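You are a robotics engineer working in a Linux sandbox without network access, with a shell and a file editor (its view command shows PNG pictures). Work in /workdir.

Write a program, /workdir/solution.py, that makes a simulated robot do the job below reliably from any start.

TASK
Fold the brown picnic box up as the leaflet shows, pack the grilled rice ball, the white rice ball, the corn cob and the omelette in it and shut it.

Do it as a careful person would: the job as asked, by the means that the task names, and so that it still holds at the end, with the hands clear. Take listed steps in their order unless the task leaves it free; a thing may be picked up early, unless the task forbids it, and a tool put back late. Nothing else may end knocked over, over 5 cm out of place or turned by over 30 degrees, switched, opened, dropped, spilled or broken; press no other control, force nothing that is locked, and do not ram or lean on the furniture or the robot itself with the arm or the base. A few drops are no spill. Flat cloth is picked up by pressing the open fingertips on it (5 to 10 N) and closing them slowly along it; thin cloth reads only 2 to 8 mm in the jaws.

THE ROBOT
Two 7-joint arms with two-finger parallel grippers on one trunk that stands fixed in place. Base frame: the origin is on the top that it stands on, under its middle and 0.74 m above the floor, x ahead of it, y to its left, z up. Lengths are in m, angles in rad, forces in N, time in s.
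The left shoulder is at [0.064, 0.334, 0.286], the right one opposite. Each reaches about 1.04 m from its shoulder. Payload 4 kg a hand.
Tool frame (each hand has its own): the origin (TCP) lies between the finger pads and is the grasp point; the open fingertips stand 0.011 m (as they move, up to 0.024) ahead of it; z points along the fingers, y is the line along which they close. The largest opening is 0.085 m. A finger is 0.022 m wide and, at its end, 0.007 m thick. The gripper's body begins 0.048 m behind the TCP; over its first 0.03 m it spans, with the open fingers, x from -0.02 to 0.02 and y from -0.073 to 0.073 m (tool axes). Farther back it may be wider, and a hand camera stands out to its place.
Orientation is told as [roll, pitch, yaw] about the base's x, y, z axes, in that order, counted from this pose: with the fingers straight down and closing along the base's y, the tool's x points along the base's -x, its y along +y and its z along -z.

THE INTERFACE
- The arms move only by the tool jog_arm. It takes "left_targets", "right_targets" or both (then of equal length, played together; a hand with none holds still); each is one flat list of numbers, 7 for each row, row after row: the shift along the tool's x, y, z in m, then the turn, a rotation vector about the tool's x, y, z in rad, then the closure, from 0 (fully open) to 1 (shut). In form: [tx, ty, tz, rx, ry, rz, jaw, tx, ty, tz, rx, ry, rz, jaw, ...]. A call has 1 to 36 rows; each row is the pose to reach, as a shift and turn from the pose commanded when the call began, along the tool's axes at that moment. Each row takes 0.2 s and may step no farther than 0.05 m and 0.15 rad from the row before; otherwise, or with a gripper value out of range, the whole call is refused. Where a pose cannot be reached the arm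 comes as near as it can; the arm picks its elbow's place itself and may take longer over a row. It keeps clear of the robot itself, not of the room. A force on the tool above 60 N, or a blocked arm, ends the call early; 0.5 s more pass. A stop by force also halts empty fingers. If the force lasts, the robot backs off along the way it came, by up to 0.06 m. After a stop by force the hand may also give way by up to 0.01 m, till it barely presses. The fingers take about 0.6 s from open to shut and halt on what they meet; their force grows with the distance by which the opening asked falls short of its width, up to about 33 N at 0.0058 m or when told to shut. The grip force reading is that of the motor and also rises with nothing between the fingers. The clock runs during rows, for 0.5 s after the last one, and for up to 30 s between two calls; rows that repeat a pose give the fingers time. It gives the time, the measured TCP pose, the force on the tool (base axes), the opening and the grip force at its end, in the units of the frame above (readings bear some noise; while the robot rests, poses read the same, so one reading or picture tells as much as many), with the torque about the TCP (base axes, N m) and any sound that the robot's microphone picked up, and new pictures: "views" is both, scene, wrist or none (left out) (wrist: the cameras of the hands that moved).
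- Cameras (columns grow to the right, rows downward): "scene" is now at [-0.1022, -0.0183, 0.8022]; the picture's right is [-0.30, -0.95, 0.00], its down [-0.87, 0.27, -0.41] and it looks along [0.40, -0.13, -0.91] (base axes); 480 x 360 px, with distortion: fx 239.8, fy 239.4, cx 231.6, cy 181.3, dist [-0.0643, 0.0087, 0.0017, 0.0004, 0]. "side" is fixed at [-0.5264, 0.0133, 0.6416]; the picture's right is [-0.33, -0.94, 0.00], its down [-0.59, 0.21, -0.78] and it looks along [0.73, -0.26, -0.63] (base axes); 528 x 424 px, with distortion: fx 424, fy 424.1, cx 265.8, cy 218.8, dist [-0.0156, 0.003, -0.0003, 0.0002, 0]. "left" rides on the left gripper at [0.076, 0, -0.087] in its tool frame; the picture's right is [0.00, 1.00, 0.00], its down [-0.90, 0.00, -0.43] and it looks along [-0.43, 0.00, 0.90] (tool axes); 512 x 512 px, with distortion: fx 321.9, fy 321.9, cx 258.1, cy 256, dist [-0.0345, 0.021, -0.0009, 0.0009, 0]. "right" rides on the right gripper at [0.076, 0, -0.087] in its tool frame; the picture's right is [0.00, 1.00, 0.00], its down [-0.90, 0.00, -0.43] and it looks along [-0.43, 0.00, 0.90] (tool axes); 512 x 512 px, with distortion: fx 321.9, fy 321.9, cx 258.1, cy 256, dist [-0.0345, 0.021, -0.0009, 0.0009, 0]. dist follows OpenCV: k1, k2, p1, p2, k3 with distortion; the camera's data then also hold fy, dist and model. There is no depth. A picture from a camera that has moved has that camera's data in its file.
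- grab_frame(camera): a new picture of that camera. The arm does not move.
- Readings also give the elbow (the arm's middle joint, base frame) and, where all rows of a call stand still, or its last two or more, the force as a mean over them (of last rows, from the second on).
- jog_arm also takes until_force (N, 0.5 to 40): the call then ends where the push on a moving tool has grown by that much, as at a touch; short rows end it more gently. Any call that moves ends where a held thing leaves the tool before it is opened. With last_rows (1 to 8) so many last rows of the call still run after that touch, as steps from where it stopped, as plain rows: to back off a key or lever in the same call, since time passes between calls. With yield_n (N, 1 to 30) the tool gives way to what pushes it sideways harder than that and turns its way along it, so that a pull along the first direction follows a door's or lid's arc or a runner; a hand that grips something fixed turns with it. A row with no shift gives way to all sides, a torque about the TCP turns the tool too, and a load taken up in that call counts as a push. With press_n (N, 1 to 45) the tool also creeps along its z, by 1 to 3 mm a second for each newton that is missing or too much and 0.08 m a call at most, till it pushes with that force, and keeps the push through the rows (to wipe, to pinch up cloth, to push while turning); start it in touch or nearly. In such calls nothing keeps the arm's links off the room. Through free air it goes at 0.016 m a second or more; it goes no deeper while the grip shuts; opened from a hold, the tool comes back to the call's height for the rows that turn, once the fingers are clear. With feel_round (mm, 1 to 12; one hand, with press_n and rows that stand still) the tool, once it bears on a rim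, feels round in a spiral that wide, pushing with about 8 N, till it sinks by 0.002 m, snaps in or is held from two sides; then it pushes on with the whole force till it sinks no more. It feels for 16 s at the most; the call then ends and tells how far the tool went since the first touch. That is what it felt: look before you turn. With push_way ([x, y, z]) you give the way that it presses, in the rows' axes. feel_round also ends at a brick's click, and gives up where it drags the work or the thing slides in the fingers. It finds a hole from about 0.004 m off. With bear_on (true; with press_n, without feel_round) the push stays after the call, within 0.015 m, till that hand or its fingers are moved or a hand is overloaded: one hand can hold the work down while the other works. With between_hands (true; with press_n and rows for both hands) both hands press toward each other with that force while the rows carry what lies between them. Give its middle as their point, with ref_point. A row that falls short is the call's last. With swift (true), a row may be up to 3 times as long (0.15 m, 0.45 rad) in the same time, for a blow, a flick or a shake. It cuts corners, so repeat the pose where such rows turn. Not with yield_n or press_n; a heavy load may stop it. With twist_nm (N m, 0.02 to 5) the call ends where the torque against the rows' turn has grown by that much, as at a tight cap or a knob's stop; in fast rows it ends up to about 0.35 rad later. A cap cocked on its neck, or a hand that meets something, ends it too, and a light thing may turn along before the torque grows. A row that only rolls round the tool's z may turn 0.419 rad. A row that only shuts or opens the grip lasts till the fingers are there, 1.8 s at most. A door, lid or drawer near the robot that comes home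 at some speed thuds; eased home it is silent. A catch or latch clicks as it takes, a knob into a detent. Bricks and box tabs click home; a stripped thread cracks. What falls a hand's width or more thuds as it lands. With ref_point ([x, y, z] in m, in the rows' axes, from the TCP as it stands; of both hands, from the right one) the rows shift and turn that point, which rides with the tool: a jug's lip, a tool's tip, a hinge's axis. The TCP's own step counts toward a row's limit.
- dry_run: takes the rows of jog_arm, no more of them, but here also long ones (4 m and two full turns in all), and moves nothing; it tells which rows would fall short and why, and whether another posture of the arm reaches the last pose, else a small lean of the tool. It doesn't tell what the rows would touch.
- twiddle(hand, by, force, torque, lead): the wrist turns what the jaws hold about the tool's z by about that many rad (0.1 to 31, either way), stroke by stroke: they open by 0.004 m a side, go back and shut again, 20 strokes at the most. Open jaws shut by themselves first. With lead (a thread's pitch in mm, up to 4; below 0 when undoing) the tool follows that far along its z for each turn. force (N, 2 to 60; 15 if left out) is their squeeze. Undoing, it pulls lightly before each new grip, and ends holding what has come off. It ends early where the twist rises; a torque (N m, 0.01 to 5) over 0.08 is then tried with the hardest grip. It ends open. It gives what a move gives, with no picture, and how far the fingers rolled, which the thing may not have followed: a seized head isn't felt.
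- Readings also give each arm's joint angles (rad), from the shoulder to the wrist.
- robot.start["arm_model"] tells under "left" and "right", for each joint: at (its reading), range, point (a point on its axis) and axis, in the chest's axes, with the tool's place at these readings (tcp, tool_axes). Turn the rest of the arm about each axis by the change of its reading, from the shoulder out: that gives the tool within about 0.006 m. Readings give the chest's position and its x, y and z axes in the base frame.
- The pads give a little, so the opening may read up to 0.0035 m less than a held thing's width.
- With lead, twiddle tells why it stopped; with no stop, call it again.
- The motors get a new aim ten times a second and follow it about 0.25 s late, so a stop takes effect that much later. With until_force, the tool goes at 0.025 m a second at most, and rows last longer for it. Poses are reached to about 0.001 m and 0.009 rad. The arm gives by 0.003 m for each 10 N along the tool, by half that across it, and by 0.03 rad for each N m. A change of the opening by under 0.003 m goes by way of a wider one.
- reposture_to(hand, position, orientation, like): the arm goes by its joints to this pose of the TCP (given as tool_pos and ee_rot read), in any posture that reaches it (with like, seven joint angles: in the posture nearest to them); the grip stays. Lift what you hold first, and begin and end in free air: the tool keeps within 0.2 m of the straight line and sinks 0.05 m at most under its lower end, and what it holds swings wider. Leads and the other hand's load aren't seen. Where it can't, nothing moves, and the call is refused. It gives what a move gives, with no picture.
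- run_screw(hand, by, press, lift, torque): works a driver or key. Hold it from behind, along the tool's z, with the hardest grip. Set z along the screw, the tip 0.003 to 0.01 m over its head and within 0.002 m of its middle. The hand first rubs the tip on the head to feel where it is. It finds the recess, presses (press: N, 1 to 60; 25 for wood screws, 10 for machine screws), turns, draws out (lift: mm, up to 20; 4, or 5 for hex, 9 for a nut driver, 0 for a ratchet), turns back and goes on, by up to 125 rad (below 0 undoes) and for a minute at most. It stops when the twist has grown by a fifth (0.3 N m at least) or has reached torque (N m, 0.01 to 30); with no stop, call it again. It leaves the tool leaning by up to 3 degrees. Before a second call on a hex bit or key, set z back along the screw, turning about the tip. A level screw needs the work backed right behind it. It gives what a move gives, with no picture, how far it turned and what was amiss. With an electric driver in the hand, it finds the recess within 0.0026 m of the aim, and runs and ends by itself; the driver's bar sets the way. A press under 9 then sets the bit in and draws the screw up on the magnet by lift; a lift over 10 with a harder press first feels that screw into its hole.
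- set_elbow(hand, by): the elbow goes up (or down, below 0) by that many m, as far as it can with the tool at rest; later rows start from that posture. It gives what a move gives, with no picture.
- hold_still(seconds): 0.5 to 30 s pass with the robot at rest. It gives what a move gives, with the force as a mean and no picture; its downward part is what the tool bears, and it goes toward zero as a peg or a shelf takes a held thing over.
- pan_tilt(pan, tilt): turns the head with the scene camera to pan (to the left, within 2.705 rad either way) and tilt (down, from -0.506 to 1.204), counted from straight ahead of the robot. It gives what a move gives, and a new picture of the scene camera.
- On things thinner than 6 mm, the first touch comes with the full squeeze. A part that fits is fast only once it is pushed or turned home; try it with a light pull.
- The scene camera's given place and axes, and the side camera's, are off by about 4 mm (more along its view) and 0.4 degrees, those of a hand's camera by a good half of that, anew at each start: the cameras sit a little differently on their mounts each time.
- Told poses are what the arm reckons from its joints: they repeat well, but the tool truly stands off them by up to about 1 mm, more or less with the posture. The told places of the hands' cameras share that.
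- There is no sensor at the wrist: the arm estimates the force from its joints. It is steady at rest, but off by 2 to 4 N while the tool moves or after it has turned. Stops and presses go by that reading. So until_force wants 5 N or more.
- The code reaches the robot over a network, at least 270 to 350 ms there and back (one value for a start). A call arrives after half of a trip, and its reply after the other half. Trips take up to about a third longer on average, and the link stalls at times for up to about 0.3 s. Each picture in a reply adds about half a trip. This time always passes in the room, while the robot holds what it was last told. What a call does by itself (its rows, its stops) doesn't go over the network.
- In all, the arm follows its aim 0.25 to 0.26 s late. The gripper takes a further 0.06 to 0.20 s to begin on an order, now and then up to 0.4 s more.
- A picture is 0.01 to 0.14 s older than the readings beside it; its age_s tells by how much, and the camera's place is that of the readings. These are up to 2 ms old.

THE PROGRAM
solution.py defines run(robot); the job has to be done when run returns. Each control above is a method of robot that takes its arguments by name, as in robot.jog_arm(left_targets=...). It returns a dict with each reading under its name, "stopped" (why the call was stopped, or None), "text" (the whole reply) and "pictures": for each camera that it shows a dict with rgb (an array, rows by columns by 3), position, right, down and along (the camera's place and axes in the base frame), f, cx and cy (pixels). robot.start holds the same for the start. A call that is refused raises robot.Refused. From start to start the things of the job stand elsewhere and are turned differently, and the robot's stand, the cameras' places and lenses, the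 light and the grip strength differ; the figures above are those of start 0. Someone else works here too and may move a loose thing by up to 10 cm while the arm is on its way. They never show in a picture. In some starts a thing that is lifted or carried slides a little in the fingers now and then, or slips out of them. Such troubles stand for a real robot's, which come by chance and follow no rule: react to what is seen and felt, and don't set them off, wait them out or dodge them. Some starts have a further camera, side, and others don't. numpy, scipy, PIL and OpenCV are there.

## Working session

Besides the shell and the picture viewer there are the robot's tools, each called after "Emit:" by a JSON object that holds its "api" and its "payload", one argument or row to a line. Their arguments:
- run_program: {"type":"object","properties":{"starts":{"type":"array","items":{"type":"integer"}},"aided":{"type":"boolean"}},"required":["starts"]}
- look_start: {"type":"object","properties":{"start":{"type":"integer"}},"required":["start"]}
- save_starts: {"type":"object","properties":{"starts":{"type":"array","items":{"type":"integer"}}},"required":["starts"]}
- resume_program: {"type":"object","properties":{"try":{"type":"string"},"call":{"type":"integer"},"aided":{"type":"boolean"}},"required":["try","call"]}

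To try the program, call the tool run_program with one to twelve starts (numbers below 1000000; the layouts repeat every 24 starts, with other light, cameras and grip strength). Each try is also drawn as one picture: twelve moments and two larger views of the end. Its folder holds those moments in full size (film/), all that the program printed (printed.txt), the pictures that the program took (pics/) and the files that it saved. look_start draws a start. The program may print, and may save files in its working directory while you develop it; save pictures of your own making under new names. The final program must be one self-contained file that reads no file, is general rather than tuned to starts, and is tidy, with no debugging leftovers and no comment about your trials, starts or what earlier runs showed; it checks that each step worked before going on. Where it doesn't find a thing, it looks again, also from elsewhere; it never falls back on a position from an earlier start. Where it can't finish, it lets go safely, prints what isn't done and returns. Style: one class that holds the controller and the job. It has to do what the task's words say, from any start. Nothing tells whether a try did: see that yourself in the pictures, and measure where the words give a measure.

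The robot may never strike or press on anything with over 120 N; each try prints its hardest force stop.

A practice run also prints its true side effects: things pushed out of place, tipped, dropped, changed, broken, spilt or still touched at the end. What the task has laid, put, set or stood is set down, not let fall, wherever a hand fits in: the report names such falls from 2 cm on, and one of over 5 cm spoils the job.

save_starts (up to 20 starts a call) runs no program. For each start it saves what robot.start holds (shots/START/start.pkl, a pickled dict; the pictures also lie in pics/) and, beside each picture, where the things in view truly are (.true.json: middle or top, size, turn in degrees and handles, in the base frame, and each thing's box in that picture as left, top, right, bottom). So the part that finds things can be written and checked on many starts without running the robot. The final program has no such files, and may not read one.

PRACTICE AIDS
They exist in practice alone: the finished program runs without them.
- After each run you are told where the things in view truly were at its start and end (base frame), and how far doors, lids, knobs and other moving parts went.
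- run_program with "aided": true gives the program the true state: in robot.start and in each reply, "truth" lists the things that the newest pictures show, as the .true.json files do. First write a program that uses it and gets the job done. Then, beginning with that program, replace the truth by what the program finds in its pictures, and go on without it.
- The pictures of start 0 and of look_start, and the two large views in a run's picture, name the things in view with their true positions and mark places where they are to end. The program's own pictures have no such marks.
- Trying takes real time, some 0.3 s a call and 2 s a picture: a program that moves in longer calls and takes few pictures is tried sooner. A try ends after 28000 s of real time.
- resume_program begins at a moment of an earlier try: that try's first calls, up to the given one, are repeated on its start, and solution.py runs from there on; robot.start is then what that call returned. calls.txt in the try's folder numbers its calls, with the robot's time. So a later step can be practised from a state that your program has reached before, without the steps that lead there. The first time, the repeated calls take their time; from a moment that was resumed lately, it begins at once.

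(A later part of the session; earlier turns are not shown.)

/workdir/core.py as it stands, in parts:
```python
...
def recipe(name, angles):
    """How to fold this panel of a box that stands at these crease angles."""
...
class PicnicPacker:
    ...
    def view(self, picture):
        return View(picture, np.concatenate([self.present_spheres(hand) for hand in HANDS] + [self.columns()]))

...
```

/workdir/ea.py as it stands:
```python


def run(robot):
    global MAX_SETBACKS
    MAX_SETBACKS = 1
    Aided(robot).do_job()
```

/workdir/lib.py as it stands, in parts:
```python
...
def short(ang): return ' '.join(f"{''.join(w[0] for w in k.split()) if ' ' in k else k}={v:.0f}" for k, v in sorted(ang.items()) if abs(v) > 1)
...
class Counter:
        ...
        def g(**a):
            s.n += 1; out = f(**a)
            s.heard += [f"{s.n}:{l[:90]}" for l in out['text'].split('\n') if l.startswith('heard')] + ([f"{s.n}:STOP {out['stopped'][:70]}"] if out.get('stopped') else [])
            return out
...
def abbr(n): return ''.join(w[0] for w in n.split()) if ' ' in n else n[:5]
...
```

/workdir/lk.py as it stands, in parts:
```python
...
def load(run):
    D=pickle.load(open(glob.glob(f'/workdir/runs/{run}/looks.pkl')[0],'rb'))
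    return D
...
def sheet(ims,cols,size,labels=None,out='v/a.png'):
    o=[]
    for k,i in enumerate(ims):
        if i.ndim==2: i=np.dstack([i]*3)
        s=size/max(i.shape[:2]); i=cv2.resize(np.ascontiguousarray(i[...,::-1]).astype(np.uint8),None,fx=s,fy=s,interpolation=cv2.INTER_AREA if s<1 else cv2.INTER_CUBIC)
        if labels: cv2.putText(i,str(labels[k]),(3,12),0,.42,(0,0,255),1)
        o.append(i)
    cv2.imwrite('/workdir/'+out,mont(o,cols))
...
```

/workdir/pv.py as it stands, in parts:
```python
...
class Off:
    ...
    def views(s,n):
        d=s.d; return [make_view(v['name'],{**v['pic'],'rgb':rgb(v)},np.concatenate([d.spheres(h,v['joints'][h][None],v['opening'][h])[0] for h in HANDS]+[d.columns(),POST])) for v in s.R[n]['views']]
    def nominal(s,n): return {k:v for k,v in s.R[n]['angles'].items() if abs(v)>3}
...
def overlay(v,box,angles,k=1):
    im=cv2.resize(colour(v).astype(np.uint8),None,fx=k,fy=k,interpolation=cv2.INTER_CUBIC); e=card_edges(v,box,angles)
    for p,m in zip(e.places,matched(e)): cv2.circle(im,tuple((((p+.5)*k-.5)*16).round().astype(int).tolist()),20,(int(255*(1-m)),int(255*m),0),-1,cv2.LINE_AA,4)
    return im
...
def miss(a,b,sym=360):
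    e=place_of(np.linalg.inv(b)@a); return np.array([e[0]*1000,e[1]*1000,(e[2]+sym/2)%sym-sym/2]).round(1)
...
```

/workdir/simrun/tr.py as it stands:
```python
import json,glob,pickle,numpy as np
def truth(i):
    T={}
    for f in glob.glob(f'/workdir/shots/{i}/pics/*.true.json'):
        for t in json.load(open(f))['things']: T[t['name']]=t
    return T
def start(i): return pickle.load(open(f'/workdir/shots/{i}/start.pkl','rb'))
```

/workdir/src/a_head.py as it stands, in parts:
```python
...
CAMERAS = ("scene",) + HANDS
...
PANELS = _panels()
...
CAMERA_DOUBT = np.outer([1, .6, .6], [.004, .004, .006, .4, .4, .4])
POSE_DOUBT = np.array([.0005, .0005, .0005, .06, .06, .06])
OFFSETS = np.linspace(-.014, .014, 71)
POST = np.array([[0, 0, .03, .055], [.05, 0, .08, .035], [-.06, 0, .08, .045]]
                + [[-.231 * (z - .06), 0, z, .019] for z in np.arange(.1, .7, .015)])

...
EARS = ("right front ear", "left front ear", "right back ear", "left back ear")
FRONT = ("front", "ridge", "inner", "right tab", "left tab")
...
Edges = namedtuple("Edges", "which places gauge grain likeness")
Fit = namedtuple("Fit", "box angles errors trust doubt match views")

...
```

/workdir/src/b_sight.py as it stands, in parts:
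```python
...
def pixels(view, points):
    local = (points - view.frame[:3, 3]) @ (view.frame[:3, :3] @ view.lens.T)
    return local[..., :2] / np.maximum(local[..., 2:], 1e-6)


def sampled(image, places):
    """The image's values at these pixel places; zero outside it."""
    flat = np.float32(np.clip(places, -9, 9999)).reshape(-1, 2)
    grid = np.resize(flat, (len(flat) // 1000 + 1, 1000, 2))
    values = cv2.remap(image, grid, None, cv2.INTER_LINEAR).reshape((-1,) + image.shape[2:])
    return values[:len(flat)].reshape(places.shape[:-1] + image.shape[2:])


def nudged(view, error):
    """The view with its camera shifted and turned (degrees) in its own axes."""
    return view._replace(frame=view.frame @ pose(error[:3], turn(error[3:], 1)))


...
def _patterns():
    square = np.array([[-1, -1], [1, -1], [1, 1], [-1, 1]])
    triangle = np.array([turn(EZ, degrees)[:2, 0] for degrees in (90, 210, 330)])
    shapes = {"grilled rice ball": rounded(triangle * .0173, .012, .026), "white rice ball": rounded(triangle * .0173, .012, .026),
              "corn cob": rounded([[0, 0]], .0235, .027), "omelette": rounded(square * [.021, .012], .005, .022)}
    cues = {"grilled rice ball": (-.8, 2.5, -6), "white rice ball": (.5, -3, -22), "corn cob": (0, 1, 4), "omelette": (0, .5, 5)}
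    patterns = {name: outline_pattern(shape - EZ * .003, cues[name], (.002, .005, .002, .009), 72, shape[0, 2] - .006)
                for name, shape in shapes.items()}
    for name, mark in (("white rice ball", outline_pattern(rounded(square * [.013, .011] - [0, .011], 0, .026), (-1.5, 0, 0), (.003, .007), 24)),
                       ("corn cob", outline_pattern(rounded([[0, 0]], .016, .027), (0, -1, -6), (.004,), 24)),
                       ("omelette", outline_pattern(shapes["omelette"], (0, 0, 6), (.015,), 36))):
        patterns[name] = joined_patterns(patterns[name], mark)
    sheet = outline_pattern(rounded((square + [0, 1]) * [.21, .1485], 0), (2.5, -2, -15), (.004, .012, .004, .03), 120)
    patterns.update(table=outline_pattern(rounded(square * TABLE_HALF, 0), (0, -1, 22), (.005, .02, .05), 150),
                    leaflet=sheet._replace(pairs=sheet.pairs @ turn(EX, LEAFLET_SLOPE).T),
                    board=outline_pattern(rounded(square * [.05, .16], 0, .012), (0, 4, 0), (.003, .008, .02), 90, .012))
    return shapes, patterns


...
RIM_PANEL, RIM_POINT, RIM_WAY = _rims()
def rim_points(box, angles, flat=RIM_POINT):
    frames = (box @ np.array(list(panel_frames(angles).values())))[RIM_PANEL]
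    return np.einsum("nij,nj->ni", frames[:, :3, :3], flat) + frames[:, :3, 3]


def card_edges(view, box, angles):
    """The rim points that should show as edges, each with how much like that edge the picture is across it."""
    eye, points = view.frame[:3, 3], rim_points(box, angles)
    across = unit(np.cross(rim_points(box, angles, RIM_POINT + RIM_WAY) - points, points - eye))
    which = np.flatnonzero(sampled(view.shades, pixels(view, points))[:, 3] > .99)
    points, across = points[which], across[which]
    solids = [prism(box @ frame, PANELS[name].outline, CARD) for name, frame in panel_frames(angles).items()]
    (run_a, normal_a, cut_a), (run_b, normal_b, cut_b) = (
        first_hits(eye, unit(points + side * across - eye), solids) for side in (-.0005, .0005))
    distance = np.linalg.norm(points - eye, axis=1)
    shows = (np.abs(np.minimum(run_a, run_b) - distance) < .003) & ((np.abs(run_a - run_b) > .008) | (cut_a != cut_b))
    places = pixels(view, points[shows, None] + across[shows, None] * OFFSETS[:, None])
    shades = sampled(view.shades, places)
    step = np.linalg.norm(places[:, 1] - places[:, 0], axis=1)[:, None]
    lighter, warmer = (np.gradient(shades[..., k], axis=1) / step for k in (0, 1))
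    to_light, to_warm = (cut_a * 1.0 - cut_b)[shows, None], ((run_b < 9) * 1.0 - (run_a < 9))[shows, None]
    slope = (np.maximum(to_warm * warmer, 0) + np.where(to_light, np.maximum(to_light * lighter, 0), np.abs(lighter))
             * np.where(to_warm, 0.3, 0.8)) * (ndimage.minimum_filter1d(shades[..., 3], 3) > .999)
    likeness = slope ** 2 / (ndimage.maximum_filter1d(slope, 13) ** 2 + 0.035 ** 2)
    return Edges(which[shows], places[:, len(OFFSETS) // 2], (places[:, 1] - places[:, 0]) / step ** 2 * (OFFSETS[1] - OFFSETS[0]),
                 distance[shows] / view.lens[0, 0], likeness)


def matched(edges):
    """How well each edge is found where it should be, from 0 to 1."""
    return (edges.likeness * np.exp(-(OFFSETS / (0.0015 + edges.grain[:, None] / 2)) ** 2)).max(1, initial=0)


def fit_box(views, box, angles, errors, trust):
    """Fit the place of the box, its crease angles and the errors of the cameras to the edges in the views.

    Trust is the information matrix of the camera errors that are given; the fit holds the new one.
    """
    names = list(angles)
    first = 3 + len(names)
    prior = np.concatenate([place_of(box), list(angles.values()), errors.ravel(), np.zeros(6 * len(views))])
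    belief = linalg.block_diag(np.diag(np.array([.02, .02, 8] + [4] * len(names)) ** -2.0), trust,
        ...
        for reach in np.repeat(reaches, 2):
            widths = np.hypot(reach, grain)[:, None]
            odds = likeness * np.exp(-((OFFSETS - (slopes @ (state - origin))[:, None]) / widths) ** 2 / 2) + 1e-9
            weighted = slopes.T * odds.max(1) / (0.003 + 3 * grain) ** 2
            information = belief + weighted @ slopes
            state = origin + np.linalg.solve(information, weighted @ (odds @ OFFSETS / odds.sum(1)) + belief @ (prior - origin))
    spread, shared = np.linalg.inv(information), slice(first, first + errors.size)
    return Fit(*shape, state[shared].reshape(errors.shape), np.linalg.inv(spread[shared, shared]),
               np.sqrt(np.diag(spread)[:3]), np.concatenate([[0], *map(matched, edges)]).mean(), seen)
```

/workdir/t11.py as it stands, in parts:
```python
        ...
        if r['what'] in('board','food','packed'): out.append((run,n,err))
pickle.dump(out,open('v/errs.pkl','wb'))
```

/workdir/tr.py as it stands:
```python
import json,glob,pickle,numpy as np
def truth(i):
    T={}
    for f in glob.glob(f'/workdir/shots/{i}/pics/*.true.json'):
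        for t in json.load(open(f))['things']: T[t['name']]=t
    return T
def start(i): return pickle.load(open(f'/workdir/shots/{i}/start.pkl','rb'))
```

View /workdir/v/a.png

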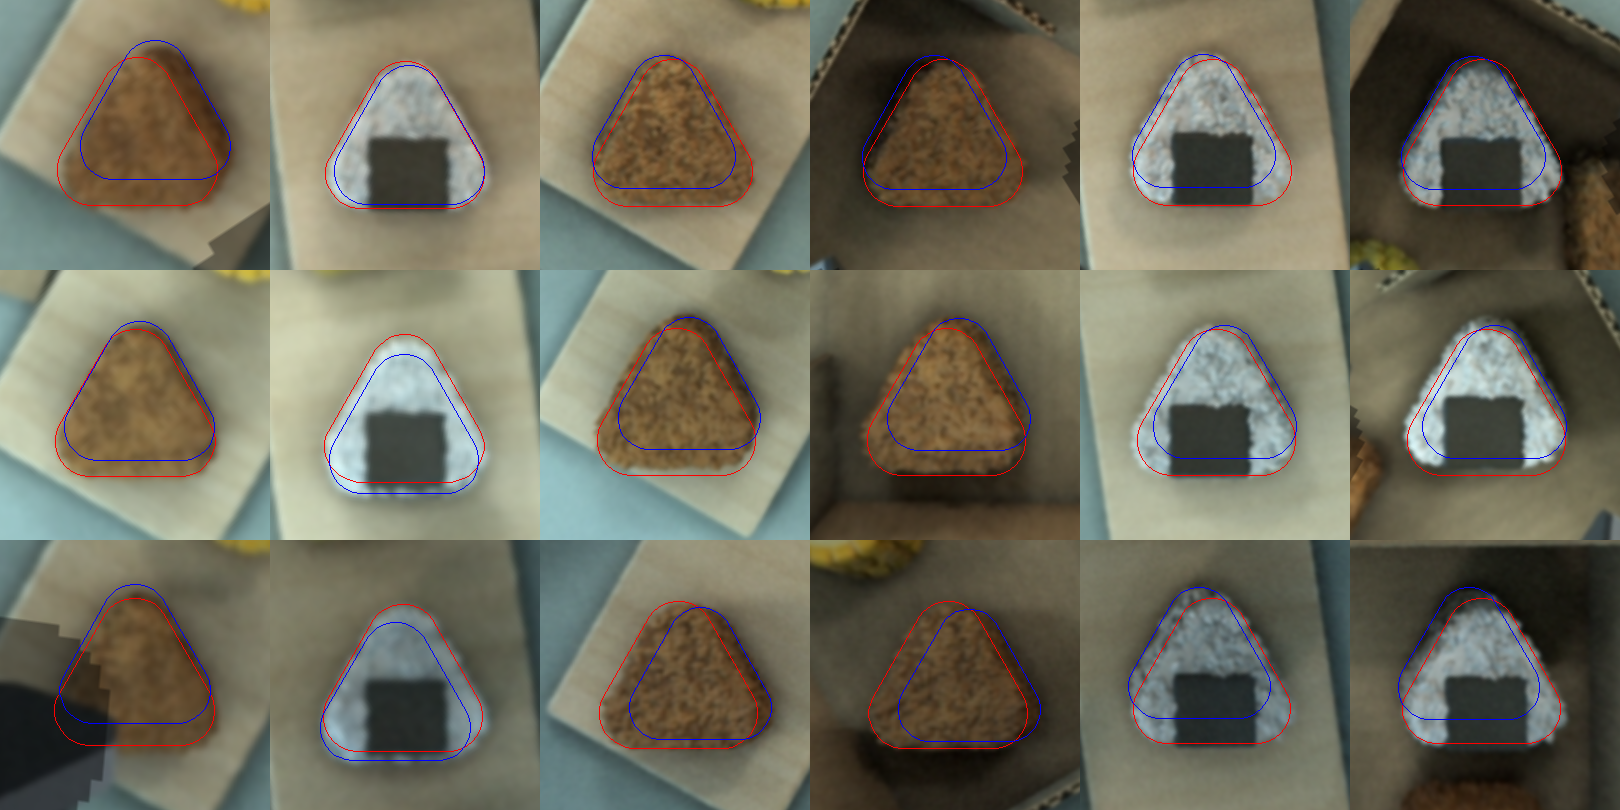

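```bash
cd /workdir && export OMP_NUM_THREADS=1 OPENBLAS_NUM_THREADS=1 && python3 - <<'E'
p='src/b_sight.py'; s=open(p).read()
s=s.replace('"grilled rice ball": (-.8, 2.5, -6), "white rice ball": (.5, -3, -22)','"grilled rice ball": (-.3, 7, -22), "white rice ball": (.7, -4.5, -28)')
s=s.replace("square * [.013, .011] - [0, .011]","square * [.013, .012] - [0, .0085]")
s=s.replace('''def card_edges(view, box, angles):
    """The rim points that should show as edges, each with how much like that edge the picture is across it."""''','''def card_edges(view, box, angles, names=PANELS):
    """The rim points of these panels that should show as edges, with how much like that the picture is across each."""''')
s=s.replace("which = np.flatnonzero(sampled(view.shades, pixels(view, points))[:, 3] > .99)","which = np.flatnonzero(np.isin(list(PANELS), list(names))[RIM_PANEL] & (sampled(view.shades, pixels(view, points))[:, 3] > .99))")
s=s.replace('''def fit_box(''','''def crease_angle(views, box, angles, name):
    """The angle at which a panel's edges are found best, and by how many edge points it beats unlike angles."""
    trials = np.arange(-60 if name in EARS else -4, 135, 0.125 / np.ptp(PANELS[name].outline @ PANELS[name].out))
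    scores = np.array([sum((matched(card_edges(view, box, {**angles, name: trial}, [name])) - 0.3).sum() for view in views)
                       for trial in trials])
    best = trials[scores.argmax()]
    return best, scores.max() - scores[np.abs(trials - best) > 12].max()


def fit_box(''')
open(p,'w').write(s)
E
./mk ea.py; python3 t10.py 055_start2 055_start9 055_start5 | cut -c1-100 | awk -F'|' '{print $1 "|" $2}'; cat > t13.py <<'E'
from pv import *
np.set_printoptions(precision=0)
J={'inner':['front','inner'],'front':['front','inner'],'back':['back','lid','flap'],'lid':['back','lid']}
for run in sys.argv[1:]:
    o=Off(run); err=np.zeros((3,6)); trust=np.diag(CAMERA_DOUBT.ravel()**-2.); line=[]
    for n,r in enumerate(o.R):
        if r['box'] is None or r['what'] in('survey','food','board'): continue
        vs=o.views(n); st=r['step']
        if st in PANELS and r['what'] in('measure','check'):
            if r['what']=='measure': res=recipe(st,o.nominal(n)).result; line=[]
            t=time.time(); f=fit_box(vs,r['box'],res,err,trust); a=dict(f.angles); line.append(f"|| {''.join(v.name[0] for v in vs)} {miss(f.box,r['box'])} {f.match:.2f}")
            for j in J.get(st,[st]):
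                a[j],ev=crease_angle(f.views,f.box,a,j); line.append(f"{a[j]:.0f}/{r['angles'].get(j,0):.0f} ({ev:.1f})")
            if r['what']=='check': print(abbr(st),*line,round(time.time()-t,1))
        f=fit_box(vs,r['box'],o.nominal(n),err,trust); err,trust=f.errors,f.trust
E
python3 t13.py 055_start2 055_start9 051_start13
```

```text
2 boar - grb [ 2. -6.  1.] 0.99 1.00 | wrb [ 0. -4. -2.] 0.79 1.00 
43 food grb grb [ 2. -5. -0.] 0.92 1.00 | wrb [-10. -37. 143.] 0.36 1.00 
44 pack grb grb [ 1. -4. -1.] 0.89 1.00 | wrb [-757.  548.  103.] 0.34 0.97 
45 food cc grb [ 240. -819.  -58.] 0.62 1.00 | wrb [-2. -4. -1.] 0.85 1.00 
46 pack cc grb [ 3. -7.  1.] 0.91 0.85 | wrb [-637.  409. -132.] 0.35 1.00 
47 food wrb grb [ 285. -752.   51.] 0.56 1.00 | wrb [-1. -3. -5.] 0.82 1.00 
48 pack wrb grb [-79. -73.   4.] 0.73 1.00 | wrb [-1. -6. -2.] 0.90 1.00 
49 food omele grb [ 272. -669.    8.] 0.57 1.00 | wrb [-604. -338. -104.] 0.28 1.00 
50 pack omele grb [ 2. -6.  5.] 0.95 1.00 | wrb [-2. -6. -1.] 0.90 1.00 
2 boar - grb [ 0. -5.  0.] 0.99 1.00 | wrb [ 0. -6.  3.] 0.89 1.00 
33 food grb grb [-1. -3.  2.] 1.00 1.00 | wrb [  32. -120. -141.] 0.31 1.00 
34 pack grb grb [-2. -3. -1.] 0.91 1.00 | wrb [-446.  -53.  -47.] 0.27 1.00 
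35 food cc grb [494.  98. -30.] 0.60 0.93 | wrb [-3. -6.  2.] 0.91 1.00 
38 food cc grb [ 458. -125.    8.] 0.58 1.00 | wrb [-3. -5.  2.] 0.80 0.67 
39 pack cc grb [-3. -3. -3.] 0.88 1.00 | wrb [-443.  -58.   66.] 0.40 1.00 
40 food wrb grb [448.  88.  40.] 0.55 1.00 | wrb [-2. -6.  0.] 0.80 1.00 
41 pack wrb grb [ -8. 212. -10.] 0.55 0.96 | wrb [-2. -2.  4.] 0.87 1.00 
44 food omele grb [390. 319. -53.] 0.58 1.00 | wrb [ 442. -210.  -34.] 0.26 1.00 
45 pack omele grb [138. 114. -20.] 0.62 0.88 | wrb [ 0. -3.  2.] 0.88 0.78 
2 boar - grb [ 2. -6. -7.] 0.95 0.76 | wrb [ 1. -6.  2.] 0.90 1.00 
34 food cc grb [ 2. -5.  4.] 0.99 1.00 | wrb [-1. -3.  1.] 0.86 0.97 
35 pack cc grb [-238.  157.  -44.] 0.67 1.00 | wrb [-255. -196. -108.] 0.41 1.00 
36 food grb grb [ 1. -4. -1.] 0.99 1.00 | wrb [ -50. -111. -138.] 0.40 0.83 
37 pack grb grb [ 1. -4. -1.] 0.86 1.00 | wrb [-184. -188. -122.] 0.46 1.00 
38 food wrb grb [107.  24.  35.] 0.63 1.00 | wrb [ 1. -5.  2.] 0.90 1.00 
39 pack wrb grb [ 3. -6.  6.] 0.87 0.78 | wrb [ 1. -6. -2.] 0.84 1.00 
40 food omele grb [278.  85.  12.] 0.52 1.00 | wrb [ 75. 244.  25.] 0.31 1.00 
41 pack omele grb [ 1. -6.  2.] 0.89 1.00 | wrb [-0. -5.  0.] 0.86 1.00 
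ls || slr [ 1. -1. -0.] 0.31 -4/0 (28.0) || slr [ 0. -1. -0.] 0.52 86/83 (15.6) 0.9
rs || slr [1. 1. 0.] 0.51 3/0 (13.6) || slr [ 1.  0. -0.] 0.67 84/82 (10.8) 1.0
rfe || slr [ 1. -1.  0.] 0.49 -41/-38 (1.8) || slr [ 1. -1.  0.] 0.60 91/90 (4.1) 1.3
lbe || slr [1. 0. 0.] 0.46 -45/-45 (7.8) || slr [1. 0. 0.] 0.51 90/90 (4.3) 1.6
lfe || sr [ 1. -0.  0.] 0.55 -43/-45 (1.3) || slr [ 0.  0. -0.] 0.53 45/45 (3.7) 1.1
lfe || sr [ 2. -0. -0.] 0.50 45/45 (4.8) || slr [ 2. -0. -1.] 0.57 91/90 (13.3) 1.3
rbe || slr [0. 1. 0.] 0.49 -39/-38 (20.9) || slr [ 0.  1. -0.] 0.60 90/89 (8.6) 1.2
inner || slr [-1.  1. -0.] 0.54 1/0 (0.2) 9/-1 (0.0) || slr [-1.  1.  0.] 0.59 52/50 (0.9) 41/34 (3.0) 1.3
front || slr [-0.  1.  0.] 0.49 52/50 (6.5) -1/34 (6.3) || slr [-0.  1.  0.] 0.62 91/89 (2.4) 4/90 (1.1) 1.5
rw || slr [1. 1. 0.] 0.50 -4/0 (12.9) || slr [1. 1. 0.] 0.58 104/103 (11.8) 0.7
flap || slr [2. 1. 0.] 0.48 2/0 (20.0) || slr [2. 1. 0.] 0.57 102/103 (7.1) 1.1
lw || slr [2. 1. 1.] 0.50 -1/1 (27.7) || slr [2. 1. 0.] 0.57 104/103 (12.8) 0.8
back || sr [ 2.  2. -0.] 0.47 8/0 (0.2) 93/0 (1.2) 34/103 (1.1) || slr [1. 2. 0.] 0.62 35/35 (1.4) 27/-1 (0.1) 11/57 (1.1) 3.3
lid || s [-0.  1. -0.] 0.37 114/34 (2.7) 129/-1 (1.2) || slr [1. 1. 0.] 0.57 89/88 (6.9) 90/92 (23.2) 3.0
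ls || slr [ 0.  3. -0.] 0.64 6/0 (12.4) || slr [-0.  1. -0.] 0.62 76/75 (12.4) 0.8
rs || slr [ 2.  0. -0.] 0.49 6/1 (21.2) || slr [ 1.  0. -0.] 0.65 84/83 (12.0) 0.8
rbe || slr [1. 0. 0.] 0.54 -47/-45 (11.7) || slr [1. 0. 0.] 0.60 90/90 (10.3) 1.3
rfe || slr [ 1. -2.  0.] 0.54 -45/-45 (10.4) || slr [ 1. -2.  0.] 0.63 91/89 (11.9) 1.2
lfe || slr [ 1. -1.  0.] 0.56 -18/-17 (8.1) || slr [ 1. -1.  0.] 0.65 91/90 (5.6) 1.1
lbe || slr [ 1. -2.  0.] 0.59 -17/-17 (5.2) || slr [ 0. -2.  0.] 0.65 88/89 (4.7) 1.1
inner || slr [ 0.  0. -0.] 0.53 94/-0 (1.4) -4/0 (0.6) || slr [ 2. -0.  0.] 0.57 50/50 (5.6) 49/34 (3.7) 1.3
front || slr [ 2. -0.  0.] 0.46 50/50 (9.1) 4/34 (4.1) || slr [2. 0. 0.] 0.58 101/89 (2.2) 102/89 (3.5) 1.5
flap || slr [1. 1. 0.] 0.51 2/-0 (30.5) || slr [ 0.  1. -0.] 0.60 105/103 (12.5) 0.8
lw || slr [1. 2. 0.] 0.47 -1/0 (25.8) || slr [2. 2. 0.] 0.55 104/103 (8.5) 0.9
rw || sr [ 2. -1. -0.] 0.47 2/0 (14.2) || sr [2. 1. 0.] 0.57 104/103 (7.0) 0.6
back || sl [ 1. -0. -1.] 0.46 1/0 (0.0) 8/0 (0.3) -4/103 (0.0) || slr [0. 1. 0.] 0.56 30/35 (1.7) 4/-0 (1.1) 58/57 (3.2) 3.5
lid || s [-2.  0.  1.] 0.44 92/34 (0.0) 19/-1 (3.2) || slr [ 1.  7. -0.] 0.49 38/88 (0.3) 128/93 (17.4) 2.8
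rs || sr [-1.  1. -0.] 0.43 -2/0 (8.9) || slr [-0.  1. -0.] 0.66 84/83 (24.9) 0.9
ls || slr [-0. -0. -0.] 0.46 6/0 (24.7) || slr [ 0.  2. -0.] 0.60 84/82 (14.6) 0.8
lfe || slr [-0.  1. -0.] 0.57 -39/-35 (3.7) || slr [-0.  1. -0.] 0.62 91/90 (2.6) 1.1
rbe || slr [-0. -1.  0.] 0.56 -43/-45 (13.2) || slr [-0.  1. -0.] 0.62 88/90 (4.3) 1.1
rfe || slr [-1.  1. -0.] 0.63 -45/-45 (11.4) || slr [-1.  1. -0.] 0.70 89/90 (5.7) 1.4
lbe || slr [-0. -1. -0.] 0.59 -36/-35 (5.4) || slr [ 0. -1. -0.] 0.66 88/90 (2.0) 1.3
inner || slr [-1.  1. -0.] 0.66 25/-0 (0.0) -4/1 (0.6) || slr [-1.  1. -0.] 0.68 47/48 (0.1) 36/27 (13.3) 1.7
front || slr [-0.  1. -0.] 0.52 47/48 (2.0) 17/27 (1.1) || slr [-2. -5. -1.] 0.27 -4/70 (0.0) 1/106 (0.4) 1.5
```

```bash
cd /workdir && export OMP_NUM_THREADS=1 OPENBLAS_NUM_THREADS=1 && grep -n "lfe\|Trying" runs/055_start2/printed.txt | cut -c1-200; python3 - <<'E'
p='src/a_head.py'; s=open(p).read()
s=s.replace('''Fit = namedtuple("Fit", "box angles errors trust doubt match views")''','''# A fit of the box, with the errors of the cameras and their information matrix, the doubt about the box's place,
# and how well each edge point was found.
Fit = namedtuple("Fit", "box angles errors trust doubt found")''')
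open(p,'w').write(s)
p='src/b_sight.py'; s=open(p).read()
a=s.index('def matched(edges)'); b=s.index('def fit_box(')
s=s[:a]+'''def matched(edges, reach=0.0015):
    """How well each edge is found where it should be, from 0 to 1."""
    return (edges.likeness * np.exp(-(OFFSETS / (reach + edges.grain[:, None] / 2)) ** 2)).max(1, initial=0)


def evidence(found):
    """By how many edge points a fit is better than chance."""
    return (found - 0.3).sum()


def unlike(box, angles, other_box, other_angles):
    """How far apart two states of the box are where they differ most."""
    return np.linalg.norm(rim_points(box, angles) - rim_points(other_box, other_angles), axis=1).max()


def likely_angles(views, box, angles, chain):
    """The states in which a chain of panels, each hinged on the one before, fits the views best."""
    lengths = np.array([np.ptp(PANELS[name].outline @ PANELS[name].out) for name in chain])
    steps = np.minimum(np.degrees(0.01 / lengths), 40)
    names = [name for name in PANELS if name in chain or "wing" in name and "lid" in chain]

    def state(slopes):
        return {**angles, **dict(zip(chain, np.diff(slopes, prepend=0)))}

    def score(slopes, reach):
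        return sum(evidence(matched(card_edges(view, box, state(slopes), names), reach) - 40 * reach + .06) for view in views)

    trials = [[]]
    for step in steps:
        trials = [slopes + [sum(slopes[-1:]) + angle] for slopes in trials for angle in np.arange(-55 * (chain[0] in EARS), 125, step)]
    trials, states = sorted(np.array(trials), key=lambda slopes: -score(slopes, .005)), []
    while trials and len(states) < 2 * len(chain) + 1:
        best = trials[0]
        trials = [slopes for slopes in trials if np.abs((slopes - best) / steps).max() > 1.1]
        for share, reach in ((1 / 3, .003), (1 / 3, .002), (1 / 8, .0015)):
            for step in np.diag(steps) * share:
                best = max((best, best - step, best + step), key=lambda slopes: score(slopes, reach))
        states.append(state(best))
    return states


'''+s[b:]
s=s.replace("np.sqrt(np.diag(spread)[:3]), np.concatenate([[0], *map(matched, edges)]).mean(), seen)","np.sqrt(np.diag(spread)[:3]), np.concatenate([[0], *map(matched, edges)]))")
open(p,'w').write(s)
E
./mk ea.py; cat > t13.py <<'E'
from pv import *
np.set_printoptions(precision=0)
J={'inner':FRONT[:3],'front':FRONT[:3],'back':['back','lid'],'lid':['back','lid']}
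for run in sys.argv[2:]:
    o=Off(run); err=np.zeros((3,6)); trust=np.diag(CAMERA_DOUBT.ravel()**-2.); line=[]
    for n,r in enumerate(o.R):
        if r['box'] is None or r['what'] in('survey','food','board'): continue
        vs=o.views(n); st=r['step']
        if st in PANELS and r['what'] in('measure','check') and (sys.argv[1]=='all' or st in J):
            if r['what']=='measure': res=recipe(st,o.nominal(n)).result; line=[]
            t=time.time(); f=fit_box(vs,r['box'],res,err,trust); ch=J.get(st,[st])
            seen=[nudged(v,f.errors[CAMERAS.index(v.name)]) for v in vs]
            fits=[f]+[fit_box(vs,f.box,a,err,trust) for a in likely_angles(seen,f.box,f.angles,ch)]
            sc=[evidence(g.found) for g in fits]; b=fits[np.argmax(sc)]
            mg=max(sc)-max([s for s,g in zip(sc,fits) if unlike(b.box,b.angles,b.box,{**b.angles,**{k:g.angles[k] for k in ch}})>.012],default=0)
            line.append(f"|| {''.join(v.name[0] for v in vs)} {miss(b.box,r['box'])} {b.found.mean():.2f} "+' '.join(f"{b.angles[j]:.0f}/{r['angles'].get(j,0):.0f}" for j in ch)+f" (m {mg:.1f} exp {sc[0]-max(sc):.1f})")
            if r['what']=='check': print(abbr(st),*line,round(time.time()-t,1),flush=True)
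        f=fit_box(vs,r['box'],o.nominal(n),err,trust); err,trust=f.errors,f.trust
E
python3 t13.py chain 055_start2 055_start9 055_start5 051_start13 051_start18 051_start5; cat /tmp/simall.txt | tail -n +3
```

```text
2:#106 ls 0.8 l(-157,0)z(-0.1,0.0)x(-1.0,0.0) r(55,0)z(-0.5,-0.3)x(-0.7,0.7) -> lbe=-45 lfe=-45 ls=83 drift(2.8,0.1,-0.1) (-279.2,103.8,-13.7)
7:#202 lfe 0.2 l(-147,-118)z(0.0,0.0)x(0.0,1.0) r(35,-170)z(-0.0,0.3)x(0.7,-0.7) -> lfe=45 drift(27.1,43.6,-2.8) (-281.2,182.0,-43.3)
8:Trying again: BAD left front ear.
9:#202   recover lfe 0.2 l(-147,-118)z(0.0,0.0)x(0.0,1.0) r(35,-170)z(-0.0,0.3)x(0.7,-0.7) (-281.2,182.0,-43.3)
10:#229 lfe 0.1 l(-147,-118)z(0.0,0.0)x(0.0,1.0) r(35,-170)z(-0.2,0.3)x(-0.0,-1.0) -> lfe=90 ls=92 drift(-0.4,-1.9,0.0) (-282.9,180.9,-43.3)
inner || slr [-1.  0. -0.] 0.61 -3/0 -1/-2 5/-1 (m 13.9 exp -23.9) || slr [-1.  0.  0.] 0.65 51/50 91/57 -3/34 (m 9.5 exp -12.8) 10.2
front || slr [-0.  0.  0.] 0.63 52/50 83/57 4/34 (m 18.8 exp -54.7) || slr [-0.  1.  0.] 0.61 102/89 124/89 15/90 (m 0.5 exp -0.5) 9.4
Trying again: the hands cannot get at the right wing.
2 rs:r0.8 > ls:l0.8 rbe:l0.2 rfe:r0.7 lbe:l1.0 > lfe:r0.6 inne:r1.3 fron:r0.2 > lw:l0.3 flap:l0.5 > > > > RECOVER > > rw:r1.4 > back:l1.1 wrb:l0.3 omel:l0.2 cc:r0.7 grb:r0.7 lid:r0.9 | calls 257 t 211
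3 > ls:r0.6 > > rs:l1.0 lfe:l0.2 rfe:l0.2 lbe:r0.6 rbe:l0.8 inne:l0.3 fron:l0.2 > rw:l0.9 flap:l0.9 > lw:r2.3 > back:l0.7 wrb:r0.7 omel:r1.2 > cc:l0.5 grb:l0.9 lid:l1.1 | calls 298 t 204
4 rs:l0.8 > ls:r1.3 rfe:r0.1 lfe:r0.2 rbe:l0.4 > lbe:r0.6 inne:r0.8 fron:r0.2 > flap:r0.5 lw:l0.6 > rw:r1.0 back:r0.3 cc:r1.0 grb:r1.4 > wrb:r0.4 omel:r0.6 lid:r0.8 | calls 234 t 99
5 ls:r0.5 rs:l0.9 rbe:l0.1 lfe:r0.1 rfe:r0.2 lbe:r0.8 inne:r0.4 fron:r0.2 > flap:l0.4 lw:r0.8 rw:l1.3 > back:r0.4 cc:r0.2 grb:r0.3 wrb:r0.3 omel:r0.6 lid:r0.9 | calls 217 t 36Traceback (most recent call last):
  File "/workdir/t13.py", line 15, in <module>
    mg=max(sc)-max([s for s,g in zip(sc,fits) if unlike(b.box,b.angles,b.box,{**b.angles,**{k:g.angles[k] for k in ch}})>.012],default=0)
                                                                                              ~~~~~~~~^^^
KeyError: 'lid'
```

```bash
cd /workdir && export OMP_NUM_THREADS=1 OPENBLAS_NUM_THREADS=1 && python3 - <<'E'
p='src/b_sight.py'; s=open(p).read()
a=s.index('def unlike('); b=s.index('def fit_box(')
s=s[:a]+'''def slopes_of(angles, chain):
    """The direction of each link of a chain: the sum of the crease angles up to it."""
    return np.cumsum([sum(angles.get(name, 0) for name in link) for link in chain])


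def likely_angles(views, box, angles, chain):
    """The three unlike states in which a chain of panels fits the views best; the creases of a link bend alike."""
    steps = np.degrees([0.01 / np.ptp(PANELS[link[-1]].outline @ PANELS[link[-1]].out) for link in chain])
    names = [name for name in PANELS if name in sum(chain, ()) or (PANELS[name].parent,) == chain[-1] == ("lid",)]

    def state(slopes):
        return {**angles, **{name: bend / len(link) for link, bend in zip(chain, np.diff(slopes, prepend=0)) for name in link}}

    def score(slopes, reach):
        return sum(evidence(matched(card_edges(view, box, state(slopes), names), reach), reach) for view in views)

    bends = [np.arange(-55 if link[0] in EARS else 0, 50 + 70 * len(link), step) for link, step in zip(chain, steps)]
    trials, peaks = sorted(np.cumsum(list(itertools.product(*bends)), 1), key=lambda slopes: -score(slopes, .005)), []
    while trials and len(peaks) < 5 * len(chain):
        best = trials[0]
        trials = [slopes for slopes in trials if np.abs((slopes - best) / steps).max() > 1.1]
        for share, reach in ((1 / 3, .003), (1 / 3, .002), (1 / 8, EDGE_REACH)):
            for step in np.diag(steps) * share:
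                best = max((best, best - step, best + step), key=lambda slopes: score(slopes, reach))
        peaks.append(best)
    return [state(slopes) for slopes in sorted(peaks, key=lambda slopes: -score(slopes, EDGE_REACH))[:3]]


'''+s[b:]
s=s.replace("def matched(edges, reach=0.0015)","def matched(edges, reach=EDGE_REACH)").replace("def evidence(found):","def evidence(found, reach=EDGE_REACH):").replace("(found - 0.3).sum()","(found - 0.24 - 40 * reach).sum()")
open(p,'w').write(s)
p='src/a_head.py'; s=open(p).read()
s=s.replace("OFFSETS = np.linspace(-.014, .014, 71)\n","OFFSETS = np.linspace(-.014, .014, 71)\nEDGE_REACH = 0.0015\n")
open(p,'w').write(s)
E
./mk ea.py; cat > t13.py <<'E'
from pv import *
np.set_printoptions(precision=0)
J={'inner':(('front',),('ridge','inner')),'front':(('front',),('ridge','inner')),'back':(('back',),('lid',)),'lid':(('back',),('lid',))}
for run in sys.argv[2:]:
    o=Off(run); err=np.zeros((3,6)); trust=np.diag(CAMERA_DOUBT.ravel()**-2.); line=[]
    for n,r in enumerate(o.R):
        if r['box'] is None or r['what'] in('survey','food','board'): continue
        vs=o.views(n); st=r['step']
        if st in PANELS and r['what'] in('measure','check') and (sys.argv[1]=='all' or st in J):
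            if r['what']=='measure': res=recipe(st,o.nominal(n)).result; line=[]
            t=time.time(); f=fit_box(vs,r['box'],res,err,trust); ch=J.get(st,((st,),))
            seen=[nudged(v,f.errors[CAMERAS.index(v.name)]) for v in vs]
            fits=[f]+[fit_box(vs,f.box,a,err,trust) for a in likely_angles(seen,f.box,f.angles,ch)]
            sc=[evidence(g.found)+4*(g is f) for g in fits]; b=fits[np.argmax(sc)]
            mg=max(sc)-max([s for s,g in zip(sc,fits) if abs(slopes_of(g.angles,ch)-slopes_of(b.angles,ch)).max()>12],default=0)
            line.append(f"|| {''.join(v.name[0] for v in vs)} {miss(b.box,r['box'])} {b.found.mean():.2f} {slopes_of(b.angles,ch)}/{slopes_of(r['angles'],ch)} (m {mg:.1f} exp {sc[0]-max(sc):.1f})")
            if r['what']=='check': print(abbr(st),*line,round(time.time()-t,1),flush=True)
        f=fit_box(vs,r['box'],o.nominal(n),err,trust); err,trust=f.errors,f.trust
E
python3 t13.py chain 055_start2 055_start9 055_start5 051_start13 051_start18 051_start5
```

```text
inner || slr [-1.  0. -0.] 0.61 [-4. -0.]/[ 0. -2.] (m 11.5 exp -19.2) || slr [-1.  1.  0.] 0.59 [ 51. 145.]/[ 50. 141.] (m 4.5 exp 0.0) 4.9
front || slr [-0.  0.  0.] 0.58 [ 54. 146.]/[ 50. 141.] (m 5.6 exp -34.3) || slr [-0.  1.  0.] 0.62 [ 92. 272.]/[ 89. 269.] (m 7.7 exp 0.0) 4.7
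back || sr [2. 2. 0.] 0.50 [-0.  9.]/[0. 1.] (m 5.8 exp -5.8) || slr [1. 2. 0.] 0.62 [34. 34.]/[35. 34.] (m 59.1 exp 0.0) 9.7
lid || s [1. 2. 0.] 0.40 [ 8. 31.]/[34. 33.] (m 3.0 exp -11.2) || slr [1. 1. 0.] 0.57 [ 90. 181.]/[ 88. 179.] (m 48.9 exp 0.0) 9.4
inner || slr [1. 0. 0.] 0.63 [-3. -4.]/[-0.  1.] (m 19.6 exp -25.5) || slr [ 1. -0.  0.] 0.60 [ 50. 158.]/[ 50. 141.] (m 0.2 exp -0.2) 5.4
front || slr [ 2. -0.  0.] 0.58 [ 50. 157.]/[ 50. 141.] (m 14.4 exp -36.2) || slr [2. 0. 0.] 0.58 [ 90. 270.]/[ 89. 269.] (m 3.4 exp 0.0) 4.6
back || sl [ 0. -0. -0.] 0.51 [2. 3.]/[0. 0.] (m 7.2 exp -7.2) || slr [0. 1. 0.] 0.57 [32. 34.]/[35. 34.] (m 101.4 exp -0.2) 8.5
lid || s [-2.  1.  1.] 0.48 [11. 27.]/[34. 34.] (m 11.1 exp -11.1) || slr [ 1. 10.  0.] 0.57 [103. 179.]/[ 88. 180.] (m 10.0 exp -28.1) 9.0
inner || slr [1. 0. 0.] 0.62 [-3. -2.]/[0. 0.] (m 14.2 exp -14.2) || slr [1. 0. 0.] 0.53 [ 49. 153.]/[ 50. 141.] (m 0.0 exp -1.0) 4.8
front || slr [-0. -0. -0.] 0.61 [ 50. 152.]/[ 51. 143.] (m 5.3 exp -33.6) || slr [ 0. -0. -0.] 0.61 [ 90. 270.]/[ 90. 269.] (m 2.0 exp 0.0) 5.3
back || sl [-0.  1. -0.] 0.54 [-8.  4.]/[0. 0.] (m 9.4 exp -15.9) || slr [-0.  1. -0.] 0.55 [33. 33.]/[35. 35.] (m 114.2 exp 0.0) 9.6
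lid || slr [-2. -1.  1.] 0.53 [ 89. 178.]/[34. 34.] (m 4.3 exp 0.0) || slr [-0.  2. -0.] 0.59 [ 91. 180.]/[ 88. 181.] (m 2.9 exp 0.0) 8.9
inner || slr [-1.  1. -0.] 0.73 [-3.  0.]/[-0.  0.] (m 20.1 exp -20.2) || slr [-1.  1. -0.] 0.68 [ 47. 135.]/[ 48. 127.] (m 32.3 exp 0.0) 6.2
front || slr [-0.  0. -0.] 0.67 [ 48. 130.]/[ 48. 127.] (m 8.8 exp -27.6) || slr [-0. -2. -0.] 0.33 [93. 95.]/[ 70. 192.] (m 8.6 exp -8.6) 5.7
inner || slr [-1. -1.  0.] 0.66 [0. 0.]/[-0.  0.] (m 30.6 exp -33.8) || slr [-1.  0.  0.] 0.62 [ 50. 127.]/[ 47. 125.] (m 14.6 exp -3.1) 6.5
front || slr [-0.  0.  0.] 0.56 [ 49. 184.]/[ 47. 125.] (m 0.3 exp -24.4) || slr [-5. -7. -0.] 0.42 [ 35. 155.]/[ 56. 177.] (m 3.5 exp -15.1) 5.8
inner || slr [-0.  0. -0.] 0.66 [-2. -5.]/[0. 0.] (m 16.0 exp -16.0) || slr [ 0. -0. -0.] 0.63 [ 46. 130.]/[ 47. 124.] (m 13.6 exp -6.1) 6.6
```

```bash
cd /workdir && export OMP_NUM_THREADS=1 OPENBLAS_NUM_THREADS=1 && cat > t8.py <<'E'
from pv import *
E={}
for run,n,err in pickle.load(open('v/errs.pkl','rb')): E[run]=err
ims=[];lab=[]
for run in['055_start5','055_start9']:
    o=Off(run)
    for n,r in enumerate(o.R):
        if r['step']=='lid':
            for v in o.views(n):
                v=nudged(v,E[run][CAMERAS.index(v.name)]); ims.append(overlay(v,r['box'],r['angles'])); lab.append(f"{run} {n} {r['what']} {v.name}")
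            print(r['what'],short(r['angles']))
sheet(ims,5,370,lab)
E
python3 t8.py
```

```text
measure back=34 flap=57 front=90 inner=92 lbe=89 lfe=90 ls=91 lw=103 ridge=87 rbe=89 rfe=90 rs=91 rw=103
check back=88 flap=86 front=90 inner=92 lbe=89 lfe=90 ls=91 lw=103 lid=93 ridge=87 rbe=90 rfe=90 rs=91 rw=103
end back=88 flap=86 front=90 inner=92 lbe=89 lfe=90 ls=91 lw=103 lid=93 ridge=87 rbe=90 rfe=90 rs=91 rw=103
measure back=34 flap=57 front=89 inner=90 lbe=89 lfe=90 ls=90 lw=103 ridge=89 rbe=89 rfe=90 rs=91 rw=103
check back=88 flap=87 front=89 inner=90 lbe=89 lfe=90 ls=90 lw=103 lid=93 ridge=89 rbe=90 rfe=90 rs=91 rw=103
end back=88 flap=87 front=89 inner=90 lbe=89 lfe=90 ls=90 lw=103 lid=93 ridge=89 rbe=90 rfe=90 rs=91 rw=103
```

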